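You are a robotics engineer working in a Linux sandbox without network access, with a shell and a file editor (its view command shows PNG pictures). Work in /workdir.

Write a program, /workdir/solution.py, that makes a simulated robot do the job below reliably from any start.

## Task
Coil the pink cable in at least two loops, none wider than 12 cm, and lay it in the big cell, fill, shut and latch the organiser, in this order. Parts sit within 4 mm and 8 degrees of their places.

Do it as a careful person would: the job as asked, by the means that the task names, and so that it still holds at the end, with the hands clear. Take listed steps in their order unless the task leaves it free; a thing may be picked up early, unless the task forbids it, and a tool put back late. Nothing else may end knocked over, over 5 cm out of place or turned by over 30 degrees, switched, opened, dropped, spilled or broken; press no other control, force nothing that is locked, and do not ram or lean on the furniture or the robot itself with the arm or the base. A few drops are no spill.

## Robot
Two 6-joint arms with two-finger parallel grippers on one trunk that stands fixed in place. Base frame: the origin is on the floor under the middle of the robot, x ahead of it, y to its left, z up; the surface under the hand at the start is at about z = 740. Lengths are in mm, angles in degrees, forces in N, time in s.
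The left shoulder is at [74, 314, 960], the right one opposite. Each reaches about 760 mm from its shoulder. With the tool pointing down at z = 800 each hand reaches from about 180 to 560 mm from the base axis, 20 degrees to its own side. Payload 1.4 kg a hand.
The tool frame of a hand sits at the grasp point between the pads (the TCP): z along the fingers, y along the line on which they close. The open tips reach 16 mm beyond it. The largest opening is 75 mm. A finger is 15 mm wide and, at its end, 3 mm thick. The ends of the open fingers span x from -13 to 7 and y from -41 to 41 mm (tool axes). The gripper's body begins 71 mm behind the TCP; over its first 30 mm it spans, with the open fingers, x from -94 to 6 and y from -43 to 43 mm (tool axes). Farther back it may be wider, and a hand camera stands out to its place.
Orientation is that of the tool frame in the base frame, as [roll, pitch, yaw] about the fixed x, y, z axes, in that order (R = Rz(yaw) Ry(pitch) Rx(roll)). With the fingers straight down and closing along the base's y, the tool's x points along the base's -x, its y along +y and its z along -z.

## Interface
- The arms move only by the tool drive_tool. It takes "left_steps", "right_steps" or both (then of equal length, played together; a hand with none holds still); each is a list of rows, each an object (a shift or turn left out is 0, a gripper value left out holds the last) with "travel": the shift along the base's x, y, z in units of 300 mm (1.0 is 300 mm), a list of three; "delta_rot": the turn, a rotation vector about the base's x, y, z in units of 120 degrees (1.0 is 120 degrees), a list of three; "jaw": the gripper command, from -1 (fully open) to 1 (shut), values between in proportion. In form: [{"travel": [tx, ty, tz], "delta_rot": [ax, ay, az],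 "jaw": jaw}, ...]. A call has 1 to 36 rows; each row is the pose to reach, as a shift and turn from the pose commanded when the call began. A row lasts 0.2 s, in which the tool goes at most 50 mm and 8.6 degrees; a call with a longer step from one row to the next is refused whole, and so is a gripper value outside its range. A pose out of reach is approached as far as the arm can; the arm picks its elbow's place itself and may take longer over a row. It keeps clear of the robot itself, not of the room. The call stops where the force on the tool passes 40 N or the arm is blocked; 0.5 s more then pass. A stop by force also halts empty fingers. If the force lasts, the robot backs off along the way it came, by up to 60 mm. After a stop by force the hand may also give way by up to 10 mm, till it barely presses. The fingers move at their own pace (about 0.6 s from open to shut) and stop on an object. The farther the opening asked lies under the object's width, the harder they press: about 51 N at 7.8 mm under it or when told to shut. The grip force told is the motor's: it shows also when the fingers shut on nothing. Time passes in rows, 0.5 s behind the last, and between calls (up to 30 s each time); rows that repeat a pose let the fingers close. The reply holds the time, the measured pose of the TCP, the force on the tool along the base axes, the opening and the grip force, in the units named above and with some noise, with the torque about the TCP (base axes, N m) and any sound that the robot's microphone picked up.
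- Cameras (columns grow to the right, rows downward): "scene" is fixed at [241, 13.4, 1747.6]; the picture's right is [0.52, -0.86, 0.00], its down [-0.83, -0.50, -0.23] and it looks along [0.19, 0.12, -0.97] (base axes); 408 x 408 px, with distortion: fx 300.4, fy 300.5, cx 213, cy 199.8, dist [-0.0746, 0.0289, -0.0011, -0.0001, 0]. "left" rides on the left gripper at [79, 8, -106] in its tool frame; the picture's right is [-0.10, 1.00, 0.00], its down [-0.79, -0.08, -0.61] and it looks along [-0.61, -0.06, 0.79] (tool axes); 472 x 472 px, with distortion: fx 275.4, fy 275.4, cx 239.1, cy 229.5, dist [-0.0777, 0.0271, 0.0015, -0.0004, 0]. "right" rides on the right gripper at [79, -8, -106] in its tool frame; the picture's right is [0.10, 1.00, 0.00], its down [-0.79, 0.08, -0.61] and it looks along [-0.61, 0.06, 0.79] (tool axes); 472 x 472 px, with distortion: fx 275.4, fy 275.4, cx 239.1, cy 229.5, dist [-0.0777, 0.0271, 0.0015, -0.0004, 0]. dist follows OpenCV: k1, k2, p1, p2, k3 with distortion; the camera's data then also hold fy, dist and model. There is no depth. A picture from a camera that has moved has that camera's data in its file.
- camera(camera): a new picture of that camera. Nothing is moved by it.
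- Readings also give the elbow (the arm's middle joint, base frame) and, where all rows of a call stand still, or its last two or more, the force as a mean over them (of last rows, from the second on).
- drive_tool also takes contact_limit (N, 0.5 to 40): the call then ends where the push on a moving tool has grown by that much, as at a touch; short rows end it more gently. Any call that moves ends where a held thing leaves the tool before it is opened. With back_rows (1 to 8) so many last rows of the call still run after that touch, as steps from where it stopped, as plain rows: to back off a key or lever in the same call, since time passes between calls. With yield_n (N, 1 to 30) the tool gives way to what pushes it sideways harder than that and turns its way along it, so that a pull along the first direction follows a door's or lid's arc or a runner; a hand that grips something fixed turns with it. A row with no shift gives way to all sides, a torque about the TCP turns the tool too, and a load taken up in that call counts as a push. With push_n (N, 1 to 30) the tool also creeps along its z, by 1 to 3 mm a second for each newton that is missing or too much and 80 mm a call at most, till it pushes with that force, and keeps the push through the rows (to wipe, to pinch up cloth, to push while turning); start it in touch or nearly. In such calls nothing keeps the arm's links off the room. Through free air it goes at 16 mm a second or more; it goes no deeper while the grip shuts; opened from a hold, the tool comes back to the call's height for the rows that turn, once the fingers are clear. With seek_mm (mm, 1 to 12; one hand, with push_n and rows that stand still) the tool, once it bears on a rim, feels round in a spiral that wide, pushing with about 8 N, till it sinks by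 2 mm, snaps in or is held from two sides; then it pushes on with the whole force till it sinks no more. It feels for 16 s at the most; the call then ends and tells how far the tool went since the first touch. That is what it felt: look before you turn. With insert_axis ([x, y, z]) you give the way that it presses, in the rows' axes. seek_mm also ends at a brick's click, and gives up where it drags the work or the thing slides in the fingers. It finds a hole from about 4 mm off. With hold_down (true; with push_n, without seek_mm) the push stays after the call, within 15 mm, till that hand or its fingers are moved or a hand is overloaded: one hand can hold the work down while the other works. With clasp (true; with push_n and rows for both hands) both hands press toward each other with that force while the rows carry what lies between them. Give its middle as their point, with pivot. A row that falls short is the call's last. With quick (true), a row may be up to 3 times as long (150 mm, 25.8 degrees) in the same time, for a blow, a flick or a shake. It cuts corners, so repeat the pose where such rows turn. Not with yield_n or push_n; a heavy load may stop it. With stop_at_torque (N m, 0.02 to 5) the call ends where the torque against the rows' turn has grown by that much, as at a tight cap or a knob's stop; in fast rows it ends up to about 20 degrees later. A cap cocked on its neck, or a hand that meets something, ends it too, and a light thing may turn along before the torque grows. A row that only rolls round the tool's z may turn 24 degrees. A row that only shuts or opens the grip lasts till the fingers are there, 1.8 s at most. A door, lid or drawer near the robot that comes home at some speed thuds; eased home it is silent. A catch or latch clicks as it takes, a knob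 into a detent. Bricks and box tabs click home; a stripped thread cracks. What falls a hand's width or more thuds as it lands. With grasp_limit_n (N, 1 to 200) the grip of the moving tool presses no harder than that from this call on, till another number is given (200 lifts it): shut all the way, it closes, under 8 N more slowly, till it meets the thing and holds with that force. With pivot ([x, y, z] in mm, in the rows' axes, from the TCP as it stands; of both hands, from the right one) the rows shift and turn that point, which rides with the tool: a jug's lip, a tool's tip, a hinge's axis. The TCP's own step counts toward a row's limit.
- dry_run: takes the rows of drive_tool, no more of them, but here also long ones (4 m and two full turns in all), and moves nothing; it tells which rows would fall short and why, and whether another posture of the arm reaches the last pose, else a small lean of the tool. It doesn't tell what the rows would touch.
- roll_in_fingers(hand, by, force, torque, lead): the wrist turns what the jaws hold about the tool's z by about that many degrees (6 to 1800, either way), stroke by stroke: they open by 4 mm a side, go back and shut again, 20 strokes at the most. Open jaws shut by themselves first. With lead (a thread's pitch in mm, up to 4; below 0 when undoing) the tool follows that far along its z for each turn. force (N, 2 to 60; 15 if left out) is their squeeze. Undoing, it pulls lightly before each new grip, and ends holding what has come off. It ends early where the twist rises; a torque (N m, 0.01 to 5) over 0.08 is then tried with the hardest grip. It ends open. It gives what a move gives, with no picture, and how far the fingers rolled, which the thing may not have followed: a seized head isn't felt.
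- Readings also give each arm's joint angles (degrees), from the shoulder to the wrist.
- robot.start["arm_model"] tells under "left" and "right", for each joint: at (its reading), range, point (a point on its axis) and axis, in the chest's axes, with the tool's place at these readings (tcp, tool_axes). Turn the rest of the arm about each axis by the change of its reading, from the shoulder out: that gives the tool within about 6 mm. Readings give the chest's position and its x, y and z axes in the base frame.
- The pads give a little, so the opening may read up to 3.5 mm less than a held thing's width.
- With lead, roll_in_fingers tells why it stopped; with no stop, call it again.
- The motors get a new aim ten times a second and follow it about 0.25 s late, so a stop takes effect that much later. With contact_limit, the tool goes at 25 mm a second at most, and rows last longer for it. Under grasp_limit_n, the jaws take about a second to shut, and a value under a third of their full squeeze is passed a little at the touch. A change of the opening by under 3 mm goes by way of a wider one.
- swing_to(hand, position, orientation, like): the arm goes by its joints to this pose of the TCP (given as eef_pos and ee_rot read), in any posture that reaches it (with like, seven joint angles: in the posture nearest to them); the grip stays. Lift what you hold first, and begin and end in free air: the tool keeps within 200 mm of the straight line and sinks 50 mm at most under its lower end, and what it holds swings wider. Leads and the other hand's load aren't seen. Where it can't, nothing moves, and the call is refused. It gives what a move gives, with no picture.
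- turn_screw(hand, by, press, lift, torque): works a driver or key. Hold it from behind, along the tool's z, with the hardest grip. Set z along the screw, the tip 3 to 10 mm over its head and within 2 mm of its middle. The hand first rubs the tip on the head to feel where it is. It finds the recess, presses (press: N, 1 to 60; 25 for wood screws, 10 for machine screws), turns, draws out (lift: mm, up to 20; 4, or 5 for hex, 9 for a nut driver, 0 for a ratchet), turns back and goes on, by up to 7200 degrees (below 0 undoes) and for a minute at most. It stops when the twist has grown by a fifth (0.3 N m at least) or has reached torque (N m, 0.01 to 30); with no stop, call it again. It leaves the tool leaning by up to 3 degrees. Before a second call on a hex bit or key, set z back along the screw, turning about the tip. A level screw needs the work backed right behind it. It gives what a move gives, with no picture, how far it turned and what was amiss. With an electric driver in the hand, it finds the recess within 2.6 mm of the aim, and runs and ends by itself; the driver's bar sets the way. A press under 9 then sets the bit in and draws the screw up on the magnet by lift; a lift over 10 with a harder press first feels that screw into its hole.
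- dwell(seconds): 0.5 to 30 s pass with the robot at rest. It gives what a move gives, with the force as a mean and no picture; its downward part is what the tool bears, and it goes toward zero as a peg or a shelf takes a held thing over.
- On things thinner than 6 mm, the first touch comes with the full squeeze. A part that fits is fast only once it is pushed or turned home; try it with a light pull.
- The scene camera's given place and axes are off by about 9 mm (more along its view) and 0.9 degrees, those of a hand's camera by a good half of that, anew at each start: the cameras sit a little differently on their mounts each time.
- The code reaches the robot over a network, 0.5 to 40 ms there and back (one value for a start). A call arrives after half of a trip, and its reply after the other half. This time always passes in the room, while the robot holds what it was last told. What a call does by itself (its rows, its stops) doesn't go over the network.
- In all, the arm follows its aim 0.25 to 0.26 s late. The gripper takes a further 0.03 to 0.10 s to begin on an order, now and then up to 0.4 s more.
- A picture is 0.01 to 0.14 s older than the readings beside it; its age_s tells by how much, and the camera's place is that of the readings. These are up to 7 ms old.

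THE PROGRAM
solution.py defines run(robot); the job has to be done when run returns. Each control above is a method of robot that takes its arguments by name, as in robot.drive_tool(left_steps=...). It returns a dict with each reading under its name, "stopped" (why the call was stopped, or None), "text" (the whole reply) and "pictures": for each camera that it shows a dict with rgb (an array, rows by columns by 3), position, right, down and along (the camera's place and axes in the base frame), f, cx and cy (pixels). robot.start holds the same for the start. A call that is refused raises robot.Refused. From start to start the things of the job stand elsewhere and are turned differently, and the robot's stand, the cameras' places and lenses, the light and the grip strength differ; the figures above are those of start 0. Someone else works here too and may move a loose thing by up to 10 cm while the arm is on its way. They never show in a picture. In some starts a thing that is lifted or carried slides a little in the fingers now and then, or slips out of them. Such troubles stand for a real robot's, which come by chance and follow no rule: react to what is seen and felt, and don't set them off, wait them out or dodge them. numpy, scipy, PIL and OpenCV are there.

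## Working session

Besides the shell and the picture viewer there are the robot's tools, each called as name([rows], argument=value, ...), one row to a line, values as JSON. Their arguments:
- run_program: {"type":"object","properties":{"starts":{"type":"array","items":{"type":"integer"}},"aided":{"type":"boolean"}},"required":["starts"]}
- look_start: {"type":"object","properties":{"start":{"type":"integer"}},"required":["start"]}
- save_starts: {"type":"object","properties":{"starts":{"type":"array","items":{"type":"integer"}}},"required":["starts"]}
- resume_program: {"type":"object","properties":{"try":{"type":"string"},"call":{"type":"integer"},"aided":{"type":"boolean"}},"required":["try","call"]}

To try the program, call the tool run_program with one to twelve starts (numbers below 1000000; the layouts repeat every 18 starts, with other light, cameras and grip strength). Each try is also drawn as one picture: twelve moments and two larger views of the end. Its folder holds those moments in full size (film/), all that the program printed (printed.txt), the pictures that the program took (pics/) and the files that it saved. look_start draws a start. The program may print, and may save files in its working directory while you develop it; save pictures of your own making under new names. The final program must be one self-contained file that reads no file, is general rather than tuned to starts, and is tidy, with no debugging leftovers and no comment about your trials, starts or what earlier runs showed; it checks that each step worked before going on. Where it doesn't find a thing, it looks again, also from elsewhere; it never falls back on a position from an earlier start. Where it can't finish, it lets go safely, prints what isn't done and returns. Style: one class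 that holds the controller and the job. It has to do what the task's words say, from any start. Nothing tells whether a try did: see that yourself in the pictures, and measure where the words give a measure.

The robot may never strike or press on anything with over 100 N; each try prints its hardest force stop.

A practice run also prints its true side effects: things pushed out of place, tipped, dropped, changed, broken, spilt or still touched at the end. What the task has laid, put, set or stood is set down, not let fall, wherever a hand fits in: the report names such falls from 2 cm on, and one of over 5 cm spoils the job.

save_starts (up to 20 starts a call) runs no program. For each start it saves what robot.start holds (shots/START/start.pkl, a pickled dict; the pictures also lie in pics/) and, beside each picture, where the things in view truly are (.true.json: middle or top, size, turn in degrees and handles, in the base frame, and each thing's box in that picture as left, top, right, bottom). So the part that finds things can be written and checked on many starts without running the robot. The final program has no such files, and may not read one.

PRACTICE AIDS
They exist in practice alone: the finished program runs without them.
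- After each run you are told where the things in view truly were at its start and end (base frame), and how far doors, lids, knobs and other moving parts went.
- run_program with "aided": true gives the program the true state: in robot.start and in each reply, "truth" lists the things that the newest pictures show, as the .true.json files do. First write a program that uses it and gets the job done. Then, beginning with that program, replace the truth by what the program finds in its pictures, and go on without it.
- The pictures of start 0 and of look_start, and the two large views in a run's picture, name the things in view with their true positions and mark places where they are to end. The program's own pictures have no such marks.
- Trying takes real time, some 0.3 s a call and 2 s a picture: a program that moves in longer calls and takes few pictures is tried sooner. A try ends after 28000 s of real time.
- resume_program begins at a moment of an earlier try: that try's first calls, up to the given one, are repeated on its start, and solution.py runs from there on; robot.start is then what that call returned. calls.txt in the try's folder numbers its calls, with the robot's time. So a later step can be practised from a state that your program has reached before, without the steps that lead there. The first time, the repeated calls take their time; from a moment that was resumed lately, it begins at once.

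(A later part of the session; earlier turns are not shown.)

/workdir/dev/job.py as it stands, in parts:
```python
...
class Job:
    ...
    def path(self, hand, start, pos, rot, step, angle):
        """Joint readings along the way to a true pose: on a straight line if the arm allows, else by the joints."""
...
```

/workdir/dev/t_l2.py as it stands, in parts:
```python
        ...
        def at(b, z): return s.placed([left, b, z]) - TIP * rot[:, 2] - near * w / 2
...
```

View /workdir/v/a.png

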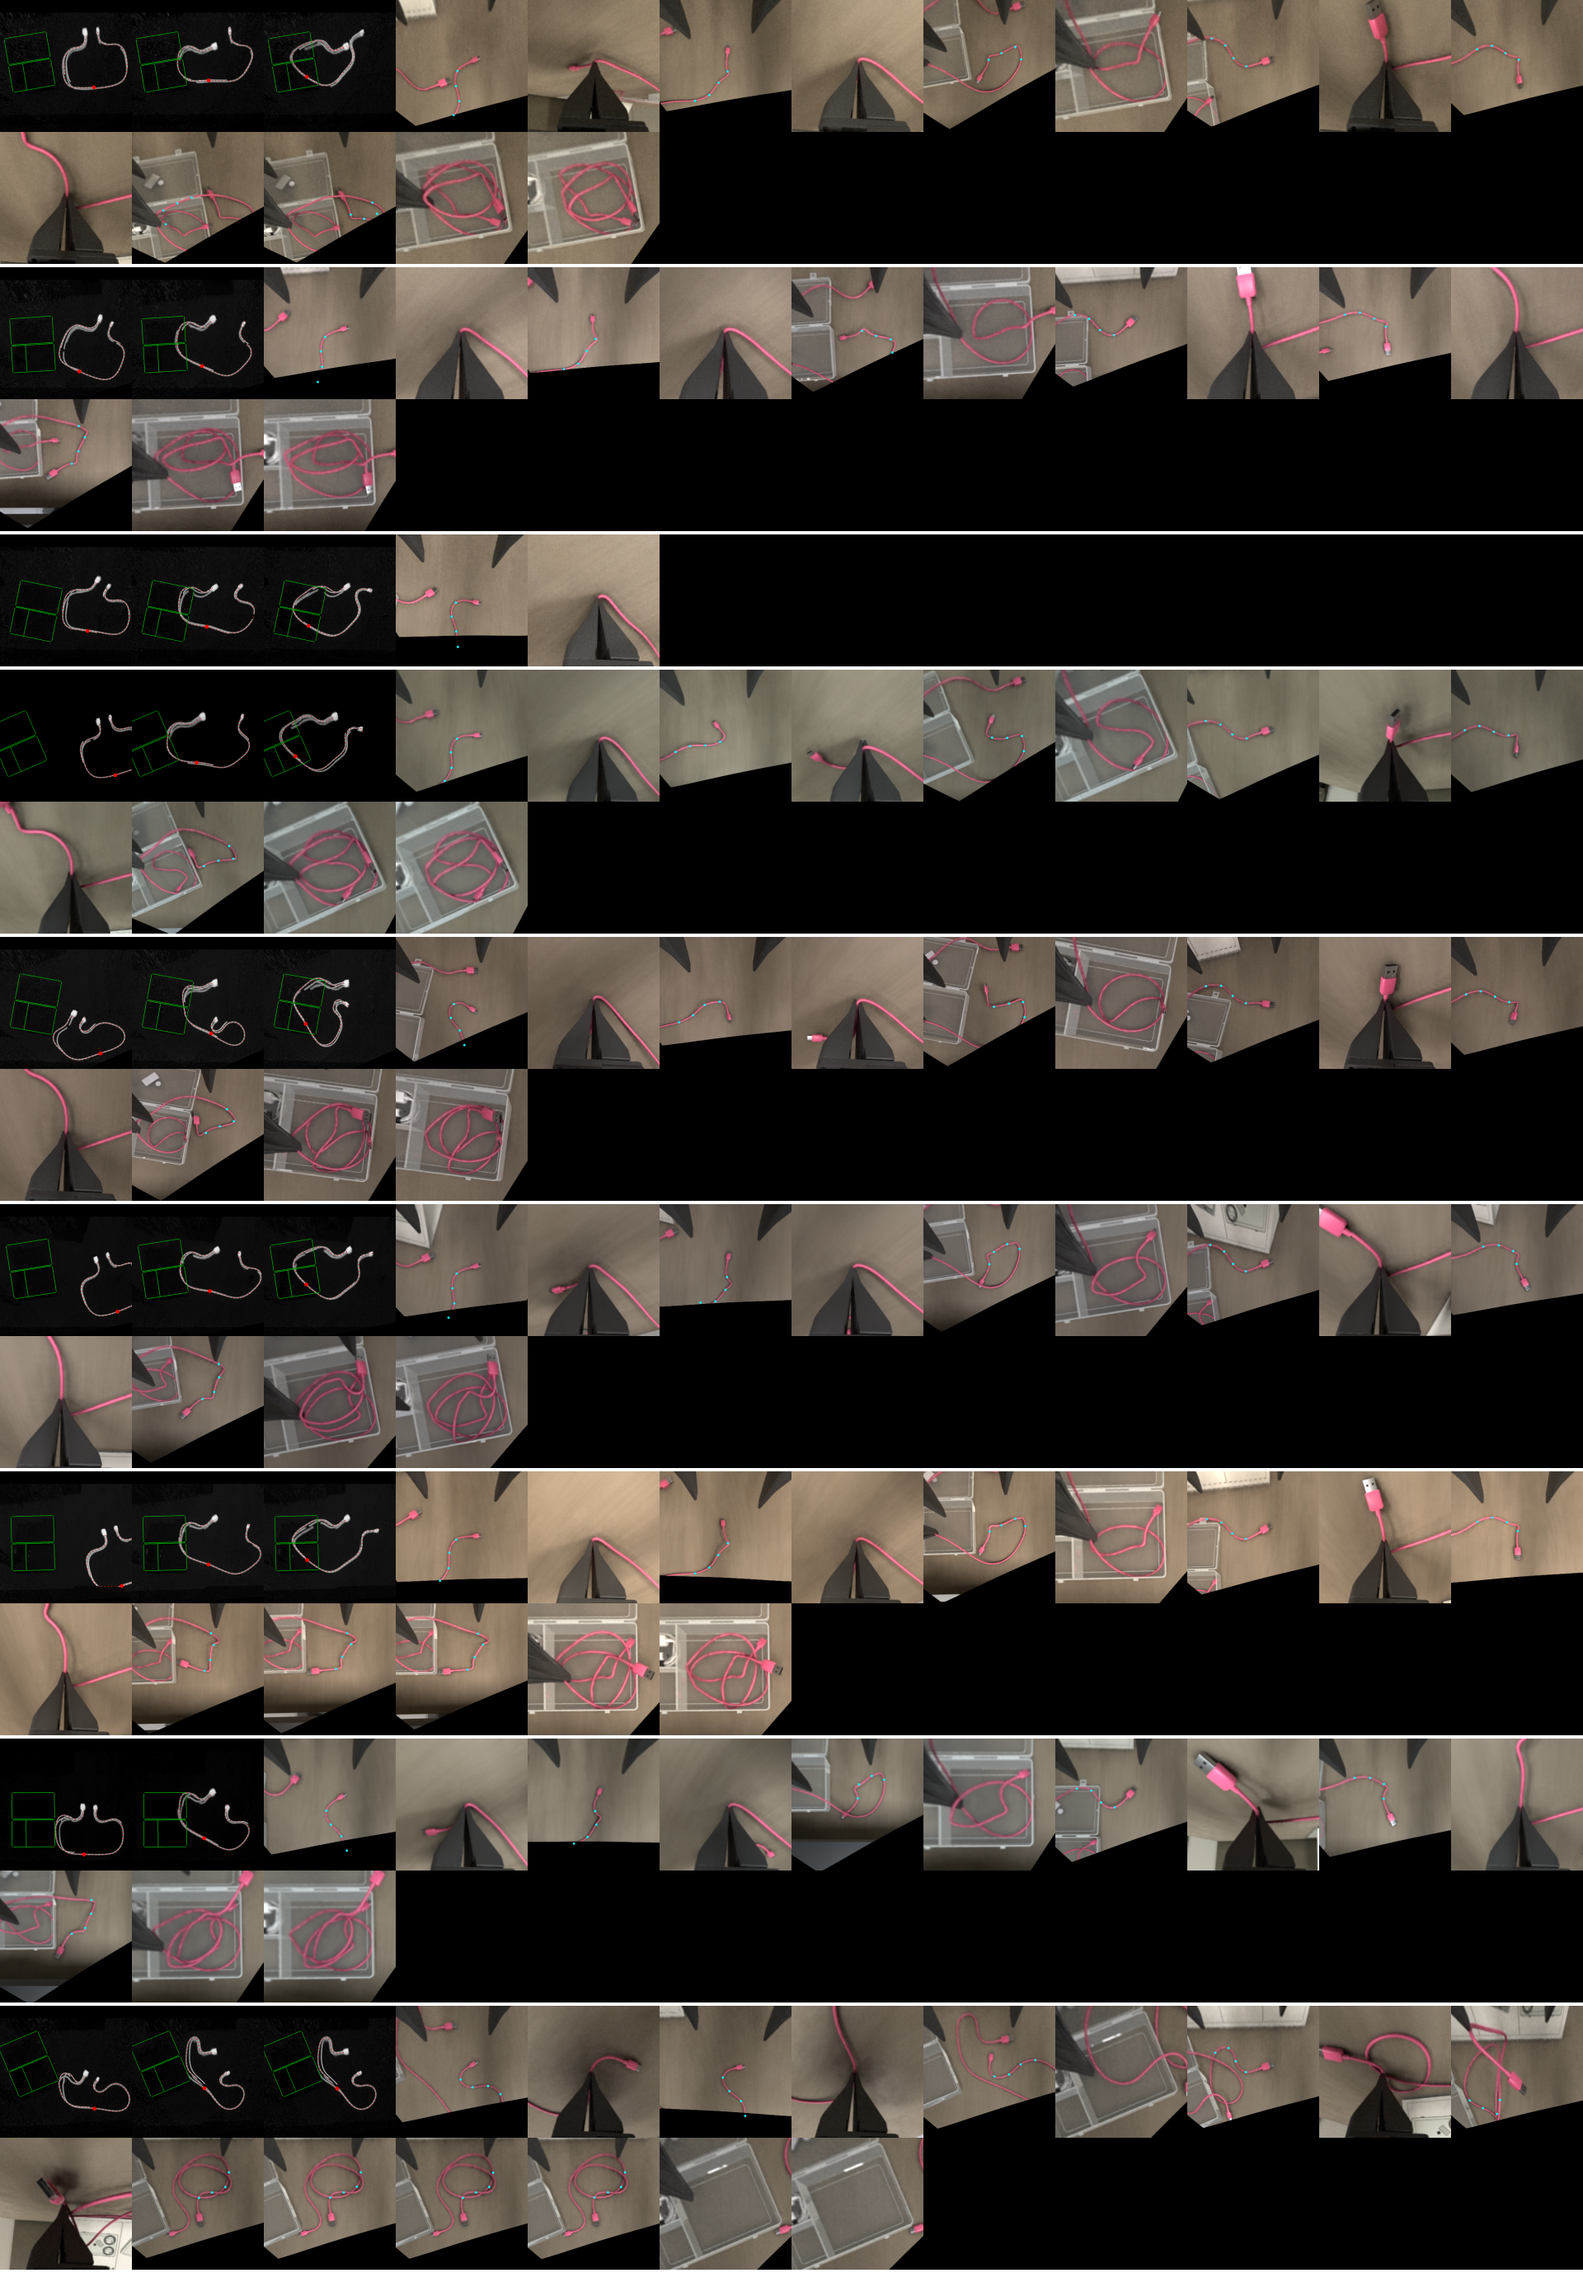

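```bash
cd /workdir && python - <<'E'
import sys; sys.path.insert(0,'dev')
import cv2,numpy as np,glob
rows=[]
for r in (0,4,17,28,31,38,44):
    T=[float(l.split()[0]) for l in open(f'runs/066_start{r}/log.txt') if ' relocate' in l]
    from pics import at
    rows.append([cv2.resize(np.uint8(np.clip((im:=cv2.imread(at(f'066_start{r}',t,'right')[1])[50:260,130:340][::-1,::-1])*(110/im.mean()),0,255)),(280,280),interpolation=cv2.INTER_CUBIC) for t in (T[0],T[-1])])
cv2.imwrite('v/a.png',np.hstack([np.vstack(r) for r in rows]))
E
```

```text
(no output)
```

View /workdir/v/a.png

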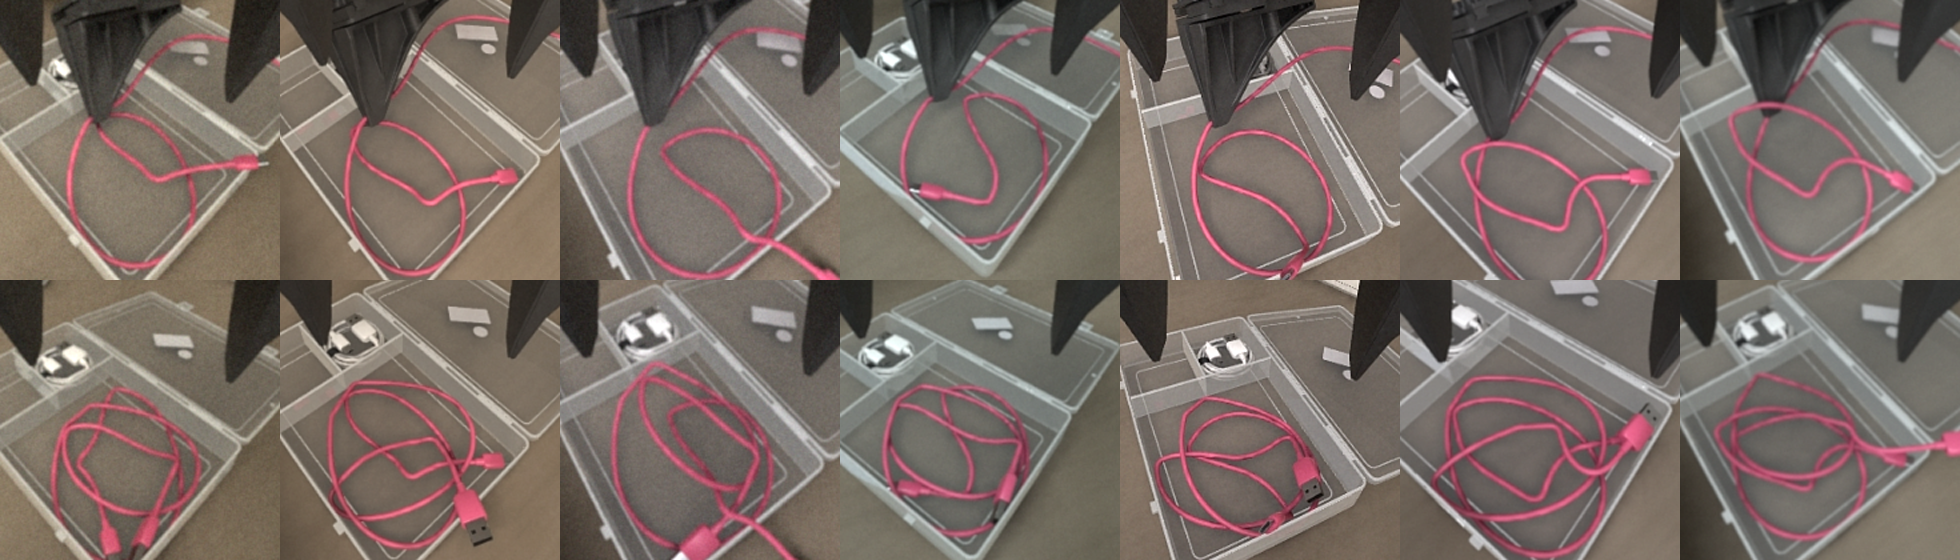

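```bash
cd /workdir && wc -l dev/job.py && sed -n 1,520p dev/job.py
```

```text
1453 dev/job.py
"""Coil the pink cable, pack the cable organiser, shut it and latch it."""
from itertools import product

import cv2
import numpy as np
from scipy import ndimage as ndi
from scipy.spatial.transform import Rotation

HANDS = ('left', 'right')
SIDE = {'left': 1, 'right': -1}
OTHER = {'left': 'right', 'right': 'left'}
JOINTS = [0, 1, 3, 4, 5, 6]         # the joints that move, among the seven readings
TABLE = 740.0
RIM = 767.0                         # top of the organiser's walls
TIP = 16.0                          # the fingertips reach this far beyond the TCP
CAMERA = np.array([79.0, 0.0, -106.0])
HINGE = 66.0                        # behind the middle of the big cell
LID_OPEN = 188.4
PAD = np.array([0.0, 0.0, 13.0])    # where the fingertips pinch, in the tool frame
CABLE = 885.0
ELBOW_BENT = 34.0                   # the least bend of the elbow that keeps the arm from being stretched
MAP_CENTRE, MAP_HALF = np.array([400.0, -180.0]), np.array([280, 460])
OUTLINE = np.array([[90, 7, -126], [90, -7, -126], [-88, 46, -72], [-88, -46, -72], [-3, 51, -56], [-3, -51, -56],
                    [0, 22, 5], [0, -22, 5], [-57, 27, -173], [-57, -27, -173], [-100, 0, -165]], float)
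BALLS = np.array([[-3, 0, 8, 12], [-12, 0, -15, 20], [-25, 0, -42, 30], [-15, 22, -86, 25], [-15, -22, -86, 25],
                  [-70, 22, -86, 25], [-70, -22, -86, 25], [-44, 0, -135, 42], [-44, 0, -190, 45], [-95, 0, -165, 35],
                  [-44, 0, -250, 45], [85, 0, -118, 28], [40, 0, -115, 20]], float)
LEANS = np.array([lean for lean in product(range(-48, 49, 8), repeat=2) if np.hypot(*lean) < 52])
MIDDLE = 400.0
WHITE_PLUG = np.array([-3.5, 11.3, 752.0])      # where the white cable is gripped, from its middle
HOLES = np.array([14.5, 11.5, 758.0])           # between the two holes in that plug's shell
LATCHES = {'left': 89.0, 'right': -23.0}        # how far left of the big cell each hand's latch sits
SMALL_CELL = np.array([100.5, -31.5, 0.0])      # the empty one, as (left, back) from the big cell
KINKS = [(40, 128), (125, 125)]     # how far behind a plug the cable is bent, and by how much
HOLD = 80.0                         # how far behind the plug it is held to be laid
LOBES = {1: dict(anchor=(55, 25, 45), yaw=8, pull=-85, total=510, hold=((52, 30), (41, 18)),
                 path=[(-18, -41, 224, 209), (71, -49, 177, 98), (33, -26, 96, 65), (-37, -21, 96, 17), (-1, -23, 32, 3), (-15, -25, 10, 10)]),
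         -1: dict(anchor=(8, 35, 45), yaw=24, pull=-70, total=458, hold=((54, 30), (45, 20)),
                  path=[(-16, -70, 228, 195), (45, -58, 179, 112), (33, -33, 94, 68), (-25, -10, 105, 12), (-15, -17, 38, 10), (-22, -20, 10, 15)])}


def turn(axis, degrees):
    """Rotation matrix about 'x', 'y', 'z' or a unit vector."""
    axis = np.eye(3)['xyz'.index(axis)] if isinstance(axis, str) else np.asarray(axis, float)
    x, y, z = axis
    cross = np.array([[0, -z, y], [z, 0, -x], [-y, x, 0]])
    angle = np.radians(degrees)
    return np.eye(3) + np.sin(angle) * cross + (1 - np.cos(angle)) * cross @ cross


def spin(vector):
    """Rotation matrix of a rotation vector in degrees."""
    return Rotation.from_rotvec(vector, degrees=True).as_matrix()


def twist(matrix):
    """Rotation vector, in degrees, of a rotation matrix."""
    return Rotation.from_matrix(matrix).as_rotvec(degrees=True)


def facing(yaw, lean=0.0, roll=0.0):
    """Tool axes with the fingers down, the camera behind them as seen along yaw, and the tips leaning ahead."""
    return turn('z', yaw) @ turn('y', -lean) @ turn('x', roll) @ np.diag([-1.0, 1.0, -1.0])


def heading(degrees):
    return np.array([np.cos(np.radians(degrees)), np.sin(np.radians(degrees))])


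def bearing(vector):
    return np.degrees(np.arctan2(vector[1], vector[0]))


def wrap(degrees):
    return (degrees + 180.0) % 360.0 - 180.0


def lid_point(along, depth, angle=LID_OPEN):
    """(back, height) of a point of the lid, `along` from the hinge and `depth` outside its rim."""
    c, s = heading(angle)
    return HINGE - along * c + depth * s, RIM + along * s + depth * c


def frame(right, left, near, far):
    """The four sides of a rectangle that runs from right to left, and between two (back, height) points."""
    near, far = np.array(near, float), np.array(far, float)
    trim = 4 * (far - near) / np.linalg.norm(far - near)
    return [((right + 4, *near), (left - 4, *near)), ((right + 4, *far), (left - 4, *far)),
            ((right, *(near + trim)), (right, *(far - trim))), ((left, *(near + trim)), (left, *(far - trim)))]


def lid_lines(angle):
    """Bright lines of the lid: its rim, and the ridge on its top."""
    return np.array(frame(-67, 133.2, lid_point(2.2, 0.9, angle), lid_point(127.4, 0.9, angle))
                    + frame(-54.9, 121.6, lid_point(12.5, 7, angle), lid_point(116.5, 7, angle)))


def organiser_lines():
    """Bright lines of the open organiser as (left, back, height) from the middle of the big cell."""
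    lines = frame(-67, 133.5, (-63, RIM), (63, RIM))
    lines += [((66.9, -61, 766.2), (66.9, 61, 766.2)), ((69, 0, 766.2), (131.5, 0, 766.2))]
    lines += frame(-54.9, 121.6, (-50.6, 741.2), (50.6, 741.2))
    return np.vstack([lines, lid_lines(LID_OPEN)])


def bundle_pattern():
    """Points on and round the strapped white cable, as (left, back, height) from its middle, and how bright each is."""
    left, back = np.mgrid[-32:33, -32:33].reshape(2, -1) * 1.0
    radius = np.hypot(left, back)
    shade, height = np.select([radius < 17, radius < 26.5], [0.15, 0.65], 0.3), np.where(radius < 28, 750.0, 747.0)
    for right_end, left_end, front, rear, top, bright in ((-4, 4, -26, -17, 752, 0.0), (-13, 7, 2, 18, 758.5, 1.0),
                                                          (8, 19, 4, 15, 758, 0.25), (-22, -13, 8, 11, 757, 0.9),
                                                          (-7, 8, -18, -8, 758, 1.0), (-13, -8, -17, -9, 757, 0.25),
                                                          (8, 18, -15, -12, 757, 0.9)):
        inside = (left >= right_end) & (left <= left_end) & (back >= front) & (back <= rear)
        shade[inside], height[inside] = bright, top
    return np.c_[left - 1, back + 1, height][radius < 32], shade[radius < 32]


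BUNDLE, BUNDLE_SHADE = bundle_pattern()
LINES = organiser_lines()
RIM_LINES, BODY_LINES = 6, 10       # how many of the lines belong to the rim, and to the body


class Job:
    """The controller of the two arms and the job that they do."""

    class Failed(Exception):
        """A step could not be finished."""

    def __init__(self, robot):
        self.robot = robot
        self.reply = robot.start
        chest = np.array(robot.start['chest position'], float)
        self.arm = {}
        for hand in HANDS:
            model = robot.start['arm_model'][hand]
            axes = np.array(model['axis'], float)[JOINTS]
            self.arm[hand] = dict(
                at=np.array(model['at'], float)[JOINTS], range=np.array(model['range'], float)[JOINTS],
                points=np.array(model['point'], float)[JOINTS] + chest,
                axes=axes / np.linalg.norm(axes, axis=1)[:, None], tcp=np.array(model['tcp'], float) + chest,
                tool=Rotation.from_matrix(np.array(model['tool_axes'], float).T).as_matrix())
        self.error = {hand: np.zeros(12) for hand in HANDS}     # joint offsets; camera shift and turn on its mount
        self.command, self.target, self.aims = {}, {}, {}       # where each hand was sent: as read, truly, as joints
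        for hand in HANDS:
            self.resume(hand)
        self.level = {hand: 0.0 for hand in HANDS}              # how much higher than reckoned the tips touch
        self.clicks = 0                                         # how many moves were heard to make a click
        self.lift = 0.0                                         # how much higher than it is the organiser last looked
        self.box = None                                         # x, y of the big cell and the heading of its back

    # ---------------------------------------------------------------- kinematics

    def chain(self, hand, angles):
        """Tool pose at these joint angles, with a point on each joint's axis and that axis."""
        arm = self.arm[hand]
        rot, shift, points, axes = np.eye(3), np.zeros(3), [], []
        for point, axis, change in zip(arm['points'], arm['axes'], angles - arm['at']):
            points.append(rot @ point + shift)
            axes.append(rot @ axis)
            step = turn(axis, change)
            shift = rot @ (point - step @ point) + shift
            rot = rot @ step
        return rot @ arm['tcp'] + shift, rot @ arm['tool'], np.array(points), np.array(axes)

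    def solve(self, hand, pos, rot, margin=2.0, seed=None, loose=False):
        """Joint readings that truly put the tool at this pose, or None; if loose, as near to the pose as they get."""
        arm, offset, lever = self.arm[hand], self.error[hand][:6], 60 if loose else 150
        low, high = np.maximum(arm['range'][:, 0] + margin, [-180, -180, ELBOW_BENT, -180, 0, -180]), arm['range'][:, 1] - margin
        if seed is None:
            base = bearing(pos[:2] - arm['points'][0, :2]) * arm['axes'][0, 2]
            wrist = wrap(bearing(-rot[:2, 0]) - base * arm['axes'][0, 2]) * np.sign(arm['axes'][5, 2])
            seed = [base, 25, 95, 55, 90, wrist]
        angles = np.clip(seed, low, high)
        for _ in range(30):
            p, r, points, axes = self.chain(hand, angles + offset)
            miss = np.r_[pos - p, np.radians(twist(rot @ r.T)) * lever]
            size = np.linalg.norm(miss)
            if size < 0.1:
                return angles
            jac = np.vstack([np.cross(axes, p - points).T, axes.T * lever])
            pull = jac.T @ miss
            jac[:, (angles <= low) & (pull < 0) | (angles >= high) & (pull > 0)] = 0
            step = np.linalg.solve(jac.T @ jac + (400 if loose else 25) * np.eye(6), jac.T @ miss * min(1, 100 / size))
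            angles = np.clip(angles + np.degrees(step), low, high)
        return angles if loose else None

    def reachable(self, hand, pos, rot, margin=4.0):
        """Whether the arm reaches this pose with the hand clear of the robot's platform and of the other hand."""
        if self.platform_gap(pos, rot) < -8 or self.hand_gap(pos, rot, *self.pose(OTHER[hand])) < 10:
            return False
        angles = self.solve(hand, np.asarray(pos, float), rot, margin)
        if angles is None:
            return False
        read = self.chain(hand, angles)[:2]
        return self.platform_gap(*read) > 4 and self.hand_gap(*read, *self.reading(OTHER[hand])) > 18

    @staticmethod
    def platform_gap(pos, rot):
        points = pos + OUTLINE @ rot.T
        return np.hypot(np.maximum(points[:, 0] - 143, 0), np.maximum(np.abs(points[:, 2] - 827) - 25, 0)).min() - 34

    @staticmethod
    def hand_gap(pos, rot, other_pos, other_rot):
        ours, theirs = pos + BALLS[:, :3] @ rot.T, other_pos + BALLS[:, :3] @ other_rot.T
        return (np.linalg.norm(ours[:, None] - theirs, axis=2) - BALLS[:, 3:] - BALLS[:, 3]).min()

    def angles(self, hand):
        return np.array(self.reply[hand + '_joint angles'], float)[JOINTS]

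    def reading(self, hand):
        return (np.array(self.reply[hand + '_eef_pos'], float),
                Rotation.from_euler('xyz', self.reply[hand + '_ee_rot'], degrees=True).as_matrix())

    def corrected(self, hand, angles, pos, rot):
        """Where something on the hand truly is that is read at this pose."""
        p0, r0, _, _ = self.chain(hand, angles)
        p1, r1, _, _ = self.chain(hand, angles + self.error[hand][:6])
        fix = r1 @ r0.T
        return p1 + fix @ (pos - p0), fix @ rot

    def pose(self, hand):
        return self.corrected(hand, self.angles(hand), *self.reading(hand))

    def opening(self, hand):
        return self.reply[hand + '_grip_width']

    # ---------------------------------------------------------------- motion

    def swivel(self, hand, angles):
        """How far the first and the last joint together turn a hand about the vertical."""
        signs = np.sign(self.arm[hand]['axes'][:, 2])
        return angles[0] * signs[0] + angles[5] * signs[5]

    def path(self, hand, start, pos, rot, step, angle):
        """Joint readings along the way to a true pose: on a straight line if the arm allows, else by the joints."""
        end = self.solve(hand, pos, rot, 1.5)
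        if end is None:
            end = self.solve(hand, pos, rot, 1.5, start, loose=True)
        (p0, r0, _, _), (p1, r1, _, _) = (self.chain(hand, angles + self.error[hand][:6]) for angles in (start, end))
        total = r1 @ r0.T
        yaw = bearing([total[0, 0] + total[1, 1], total[1, 0] - total[0, 1]])
        wanted = self.swivel(hand, end) - self.swivel(hand, start)
        yaw = wanted + wrap(yaw - wanted)       # the way round that the wrist's range allows
        tilt = twist(turn('z', -yaw) @ total)
        swing = np.hypot(abs(yaw) + abs(tilt[2]), np.linalg.norm(tilt[:2]))
        shares = np.linspace(0, 1, int(max(np.linalg.norm(p1 - p0) / step, swing / angle)) + 2)[1:]
        plain = start + shares[:, None] * (end - start)
        straight = [self.solve(hand, p0 + (p1 - p0) * share, turn('z', yaw * share) @ spin(tilt * share) @ r0, 1.0, seed)
                    for share, seed in zip(shares, plain)]
        return list(plain) if any(angles is None for angles in straight) else straight

    def drive(self, hand, *goals, step=45.0, angle=8.0, jaw=None, hold=0, **options):
        """Take a hand through true poses (position, axes), then hold for some rows; False if it stops or falls short."""
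        way, poses = [self.aims[hand]], [self.command[hand]]
        for pos, rot in goals:
            way += self.path(hand, way[-1], np.array(pos, float), rot, step, angle)
        for angles in way[1:]:
            (p0, r0), (p1, r1, _, _) = poses[-1], self.chain(hand, angles)
            p1[0] += max(0.0, 4 - self.platform_gap(p1, r1))
            swing = twist(r1 @ r0.T)
            count = int(max(np.linalg.norm(p1 - p0) / 49.5, np.linalg.norm(swing) / 8.5)) + 1
            poses += [(p0 + (p1 - p0) * share, spin(swing * share) @ r0) for share in np.arange(1, count + 1) / count]
        self.aims[hand], self.target[hand] = way[-1], self.chain(hand, way[-1] + self.error[hand][:6])[:2]
        poses = poses[1:] + poses[-1:] * hold
        grip = {} if jaw is None else {'jaw': float(np.clip(1 - jaw / 37.5, -1, 1))}
        for part in np.array_split(np.arange(len(poses)), (len(poses) + 21) // 22):
            p0, r0 = self.command[hand]
            rows = [dict(travel=list((poses[k][0] - p0) / 300), delta_rot=list(twist(poses[k][1] @ r0.T) / 120), **grip)
                    for k in part]
            self.reply = self.robot.drive_tool(**{hand + '_steps': rows}, **options)
            self.command[hand] = poses[part[-1]]
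< truncated lines 276-279 >
...r l in self.reply['text'].split('\n') if 'row' in l])
                self.resume(hand)
                return False
        return True

    def resume(self, hand):
        """Take the place where a hand stands as the one that it was sent to."""
        self.command[hand], self.target[hand], self.aims[hand] = self.reading(hand), self.pose(hand), self.angles(hand)

    def move(self, hand, pos=None, rot=None, **options):
        pos = self.target[hand][0] if pos is None else pos
        rot = self.target[hand][1] if rot is None else rot
        return self.drive(hand, (pos, rot), **options)

    def grip(self, hand, width, hold=0, **options):
        """Open to this width; 0 shuts the fingers with their full squeeze."""
        return self.move(hand, jaw=width, hold=hold, **options)

    def park(self, hand):
        """Take a hand up and out to its own side."""
        pos, home = self.pose(hand)[0], np.array([280, 440 * SIDE[hand], 950])
        if pos[2] < 880:
            self.rise(hand, 890)
        if np.linalg.norm(self.target[hand][0] - home) > 1:
            self.move(hand, home, facing(10 * SIDE[hand]))

    def rise(self, hand, height):
        """Go straight up to this height."""
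        return self.move(hand, np.r_[self.target[hand][0][:2], height])

    def tip(self, hand):
        pos, rot = self.pose(hand)
        return pos + rot @ PAD

    def resting(self, hand, point, rot, width, surface):
        """Place of the TCP with the pads round a point and the lowest corner of the fingers on a surface."""
        low = TIP * -rot[2, 2] + 6 * abs(rot[2, 0]) + width / 2 * abs(rot[2, 1])
        return np.r_[np.asarray(point)[:2] - (rot @ PAD)[:2], surface + low + self.level[hand]]

    def lower(self, hand, pos, firmly):
        """Go down to a place, or onto what is just above it; gives how far above it that is, and the joints' give."""
        self.move(hand, pos + [0, 0, 9], step=20)
        lag, above = np.clip(self.pose(hand)[0] - self.target[hand][0], -8, 8), np.inf
        for deeper in (4, 8, 12, 16, 20)[:5 if firmly else 3]:
            self.move(hand, pos - lag - [0, 0, deeper], step=5, hold=1)
            before, above = above, self.pose(hand)[0][2] - pos[2]
            if before - above < 1.6 if firmly else above + deeper > 2.0:
                break
        self.note('pinch', hand, np.round(pos), 'lag', lag, 'err', self.pose(hand)[0] - pos, deeper, self.reply[hand + '_ft_force'], round(self.level[hand], 1))
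        return above, lag

    def pinch(self, hand, point, rot, width, surface=TABLE, firmly=True, gently=False):
        """Set the open fingertips lightly on the surface round a point and shut them; gives the opening."""
        pos = self.resting(hand, point, rot, width, surface)
        self.move(hand, pos + [0, 0, 45], rot, jaw=width)
        above, lag = self.lower(hand, pos, firmly)
        self.level[hand] += np.clip(above, -4, 1) * firmly
        if gently:
            self.move(hand, pos - lag + [0, 0, min(above, 1) - 2], jaw=0, hold=5, grasp_limit_n=5)
        self.move(hand, pos - lag + [0, 0, min(above, 1) - 2 - firmly], jaw=0, hold=3, grasp_limit_n=200)
        return self.opening(hand)

    def note(self, *words):
        print(round(self.reply['t'], 1), *words, file=open('log.txt', 'a'))

    # ---------------------------------------------------------------- pictures

    def picture(self, hand):
        """A picture of a hand's camera with the joint readings that go with it."""
        self.reply = {**self.reply, **self.robot.camera(camera=hand)}
        shot = self.reply['pictures'][hand]
        rgb = np.asarray(shot['rgb'], np.float32)
        return dict(hand=hand, rgb=rgb, angles=self.angles(hand), tool=self.reading(hand),
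                    focal=np.array([shot['f'], shot['fy']]), middle=np.array([shot['cx'], shot['cy']]),
                    dist=np.array(shot['dist'], float), pos=np.array(shot['position'], float),
                    rot=np.array([shot['right'], shot['down'], shot['along']], float).T,
                    pink=3 * (rgb @ np.float32([1, -1.5, 0.5])) / (rgb.sum(2) + 30),
                    bright=np.log(cv2.GaussianBlur(0.6 * rgb[..., 2] + 0.4 * rgb[..., 1], (0, 0), 0.7) + 25))

    def camera(self, view):
        """True place and axes of the camera that took a view."""
        hand, error = view['hand'], self.error[view['hand']]
        pos, rot = self.corrected(hand, view['angles'], view['pos'], view['rot'])
        tool = self.chain(hand, view['angles'] + error[:6])[1]
        return pos + tool @ error[6:9], spin(tool @ error[9:]) @ rot

    def project(self, view, points, camera=None):
        """Pixels of points in the base frame; those out of sight land outside the picture."""
        pos, rot = camera or self.camera(view)
        local = (np.asarray(points, float) - pos) @ rot
        x, y = (local[..., k] / np.maximum(local[..., 2], 1e-3) for k in (0, 1))
        r2 = np.minimum(x * x + y * y, 3.0)
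        k1, k2, p1, p2, k3 = view['dist']
        radial = 1 + r2 * (k1 + r2 * (k2 + r2 * k3))
        bent = np.stack([x * radial + 2 * p1 * x * y + p2 * (r2 + 2 * x * x),
                         y * radial + 2 * p2 * x * y + p1 * (r2 + 2 * y * y)], -1)
        return np.where((r2 < 3.0)[..., None], bent * view['focal'] + view['middle'], -99.0)

    def overhead(self, view, layer, centre, half, height, yaw=0.0, cell=1.0, fill=0.0):
        """A layer of a view on a level plane: rows run along yaw, columns to the left of it."""
        rows, cols = (np.arange(-(n // cell), n // cell + 1) * cell for n in np.broadcast_to(half, 2))
        flat = centre[:2] + rows[:, None, None] * heading(yaw) + cols[None, :, None] * heading(yaw + 90)
        pixels = self.project(view, np.dstack([flat, height(flat) if callable(height) else np.full(flat.shape[:2], height)])).astype(np.float32)
        return cv2.remap(layer, pixels[..., 0], pixels[..., 1], cv2.INTER_LINEAR, borderValue=fill)

    def aim(self, hand, point, yaw=0.0, lean=0.0, roll=0.0, height=920.0, tilt=np.eye(3)):
        """A reachable pose, leaning more if need be, whose camera has the point in the clear part of its picture."""
        for extra in (0, 10, 20, 30, 40):
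            rot = tilt @ facing(yaw, lean + extra, roll)
            eye, ray = rot @ CAMERA, rot @ np.array([-0.28, 0.0, 0.96])
            pos = np.r_[point[:2] - eye[:2] + ray[:2] * (height + eye[2] - TABLE) / ray[2], height]
            if (pos + rot @ [-130, 0, -130])[0] < 570 and self.reachable(hand, pos, rot):
                return pos, rot
        return None

    def look(self, hand, point, **how):
        """A picture of a place on the table, or None if the hand cannot take it that way."""
        goal = self.aim(hand, np.asarray(point, float), **how)
        if goal is None or not self.move(hand, *goal, jaw=75, hold=1):
            return None
        return self.picture(hand)

    def radial(self, hand, point):
        """Heading from the arm's first axis to a point."""
        return bearing(np.asarray(point)[:2] - self.arm[hand]['points'][0, :2])

    # ---------------------------------------------------------------- the organiser and the calibration

    def placed(self, points, box=None):
        """Base-frame place of (left, back, height) points of the organiser."""
        box = self.box if box is None else box
        points = np.asarray(points, float)
        flat = box[:2] + points[..., :1] * heading(box[2] + 90) + points[..., 1:2] * heading(box[2])
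        return np.concatenate([flat, points[..., 2:] + sum(box[3:])], -1)

    def spot_box(self, view, centre=(330, 20), radius=190, yaws=np.arange(-50, 51, 2.0), lifts=(0,)):
        """Score and pose (x, y, heading, seeming lift) of the best match of the organiser's rim in a view."""
        centre, best, half = np.array(centre, float), (0.0, None), radius + 150
        for yaw, lift in product(yaws, lifts):
            top = self.overhead(view, view['bright'], centre, half, RIM + lift, yaw, 2.0, np.nan)
            ridges = []
            for axis in (0, 1):
                ridge = np.nan_to_num(top - np.maximum(np.roll(top, 2, axis), np.roll(top, -2, axis)))
                ridge = ndi.uniform_filter1d(np.clip(ridge, -0.03, 0.08), 7, 1 - axis)
                ridges.append(ndi.maximum_filter1d(ridge, 3, axis).clip(0))
            score = 0
            for (a, b), weight in zip(LINES[:RIM_LINES, :, 1::-1], (1, 1, 1, 1, 2, 2)):
                axis, length = int(a[0] != b[0]), int(np.linalg.norm(b - a) / 2)
                line = ndi.uniform_filter1d(ridges[axis], length, 1 - axis) * length * weight
                score = score + np.roll(line, -np.round((a + b) / 4).astype(int), (0, 1))
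            score = score[75:-75, 75:-75]
            if score.max() > best[0]:
                back, left = (np.array(np.unravel_index(score.argmax(), score.shape)) - radius // 2) * 2.0
                best = score.max(), np.r_[centre + back * heading(yaw) + left * heading(yaw + 90), yaw, lift]
        return best

    def edges(self, view, box, lines, reach):
        """Points on the organiser's lines, each with the nearest bright ridge in the view and the normal there."""
        counts = (np.linalg.norm(lines[:, 1] - lines[:, 0], axis=1) / 4).astype(int)
        points = np.vstack([np.linspace(a, b, n) for (a, b), n in zip(lines, counts)])
        ahead = points + np.repeat((lines[:, 1] - lines[:, 0]) / counts[:, None], counts, 0)
        pixels = self.project(view, self.placed(points, box))
        along = self.project(view, self.placed(ahead, box)) - pixels
        along /= np.linalg.norm(along, axis=1)[:, None] + 1e-9
        normal = np.c_[-along[:, 1], along[:, 0]]
        offsets = np.arange(-reach - 3, reach + 3.1, 0.5)
        across = pixels[:, None] + offsets[:, None] * normal[:, None]
        profile = np.mean([ndi.map_coordinates(view['bright'], (across + k * along[:, None]).T[::-1], order=1,
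                                               cval=np.nan).T for k in (-2, 0, 2)], 0)
        flanks = profile[:, :-12], profile[:, 12:]
        ridge = np.nan_to_num(profile[:, 6:-6] - 0.6 * np.maximum(*flanks) - 0.4 * np.minimum(*flanks))
        offsets = offsets[6:-6]
        peak = (ridge * np.exp(-0.5 * (offsets / reach) ** 2)).argmax(1)
        inner = np.clip(peak, 1, len(offsets) - 2)
        before, top, after = (ridge[np.arange(len(ridge)), inner + k] for k in (-1, 0, 1))
        offset = offsets[inner] + np.clip(0.25 * (before - after) / np.minimum(before - 2 * top + after, -1e-6), -.5, .5)
        good = (top > 0.04) & (peak == inner)
        return points[good], (pixels + offset[:, None] * normal)[good], normal[good]

    def edge_terms(self, view, box, found):
        """Distances of found edges from the model's, and their slopes for the arm's errors and the box's pose."""
        points, pixels, normal = found
        hand, (pos, rot) = view['hand'], self.camera(view)
        world = self.placed(points, box)
        now = self.project(view, world, (pos, rot))
        slope = np.stack([((self.project(view, world + 0.1 * e, (pos, rot)) - now) * normal).sum(1) / 0.1
                          for e in np.eye(3)], 1)
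        _, tool, pivots, axes = self.chain(hand, view['angles'] + self.error[hand][:6])

        def about(pivot, axis):
            return np.radians((np.cross(axis, world - pivot) * slope).sum(1))
        arm = np.c_[np.transpose([-about(p, a) for p, a in zip(pivots, axes)]), -slope @ tool,
                    np.transpose([-about(pos, a) for a in tool.T])]
        return ((pixels - now) * normal).sum(1), arm, np.c_[slope[:, :2], about(np.r_[box[:2], 0], [0, 0, 1]), slope[:, 2]]

    def fingertips(self, views):
        """Pixels of the two open fingertips, which stand dark in all the views of one hand."""
        grey = np.percentile([view['rgb'].mean(2) / np.median(view['rgb'][:200]) for view in views], 75, 0)
        found = []
        for x, y in np.round(self.tip_pixels(views[0])).astype(int):
            patch = ndi.gaussian_filter(grey[y - 40:y + 60, x - 45:x + 45], 0.7)
            level = 0.55 * np.percentile(patch[-25:], 25) + 0.45 * np.percentile(patch[:25], 15)
            labels = ndi.label(ndi.binary_opening(patch < level, np.ones((2, 2))))[0]
            rows, cols = np.nonzero(labels == np.bincount(labels[-1], minlength=2)[1:].argmax() + 1)
            found.append([cols[rows < rows.min() + 3].mean() + x - 45, rows.min() + y - 40.5])
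        return np.array(found)

    def tip_pixels(self, view):
        """Where the open fingertips should show in a view."""
        pos, rot = self.corrected(view['hand'], view['angles'], *view['tool'])
        return self.project(view, pos + np.array([[6, -39, 15.5], [6, 39, 15.5]]) @ rot.T)

    def tip_terms(self, view, found):
        """Distances of the found fingertips from the model's, and their slopes for the camera's mount."""
        error, now, slopes = self.error[view['hand']], self.tip_pixels(view), []
        for k in range(6, 12):
            error[k] += 0.01
            slopes.append((self.tip_pixels(view) - now).ravel() / 0.01)
            error[k] -= 0.01
        return (found - now).ravel(), np.transpose(slopes)

    def calibrate(self, views):
        """Fit both arms' joint offsets and camera mounts, and the organiser's pose, to its lines in the views."""
        self.box = np.median([view['box'][:3] for view in views], 0)
        prior = np.r_[np.tile([2.0] * 5 + [3.0] + [3.5] * 3 + [0.5] * 3, 2), 100, 100, 100] ** -2.0
        own = [[view for view in views if view['hand'] == hand] for hand in HANDS]
        tips = [self.fingertips(some) for some in own]
        for first, (count, reach) in enumerate(((RIM_LINES, 6), (RIM_LINES, 8), (RIM_LINES, 5), (None, 5), (None, 3.5),
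                                                (None, 2.5), (None, 2.5))):
            found = [self.edges(view, self.box if first else view['box'], LINES[:count], reach) for view in views]
            for scale in (4, 1, 0.4) if first else (100, 10, 3, 1):
                normal = np.diag(prior)
                pull = -prior * np.r_[self.error['left'], self.error['right'], 0, 0, 0]
                for view, edges in zip(views, found):
                    miss, arm, box = self.edge_terms(view, self.box, edges)
                    jac = np.zeros((len(miss), 27))
                    jac[:, 12 * HANDS.index(view['hand']):][:, :12], jac[:, 24:] = arm, box[:, :3]
                    weighted = jac.T * 0.25 / (1 + (miss / (scale * reach / 2)) ** 2)
                    normal, pull = normal + weighted @ jac, pull + weighted @ miss
                    view['fit'] = int((np.abs(miss) < 1).sum())
                for k, (some, seen) in enumerate(zip(own, tips)):
                    (miss, jac), mount = self.tip_terms(some[0], seen), slice(12 * k + 6, 12 * k + 12)
                    if abs(miss[1] - miss[3]) < 5 and abs(miss[0] - miss[2]) < 18:
                        normal[mount, mount] += 10 * jac.T @ jac
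```

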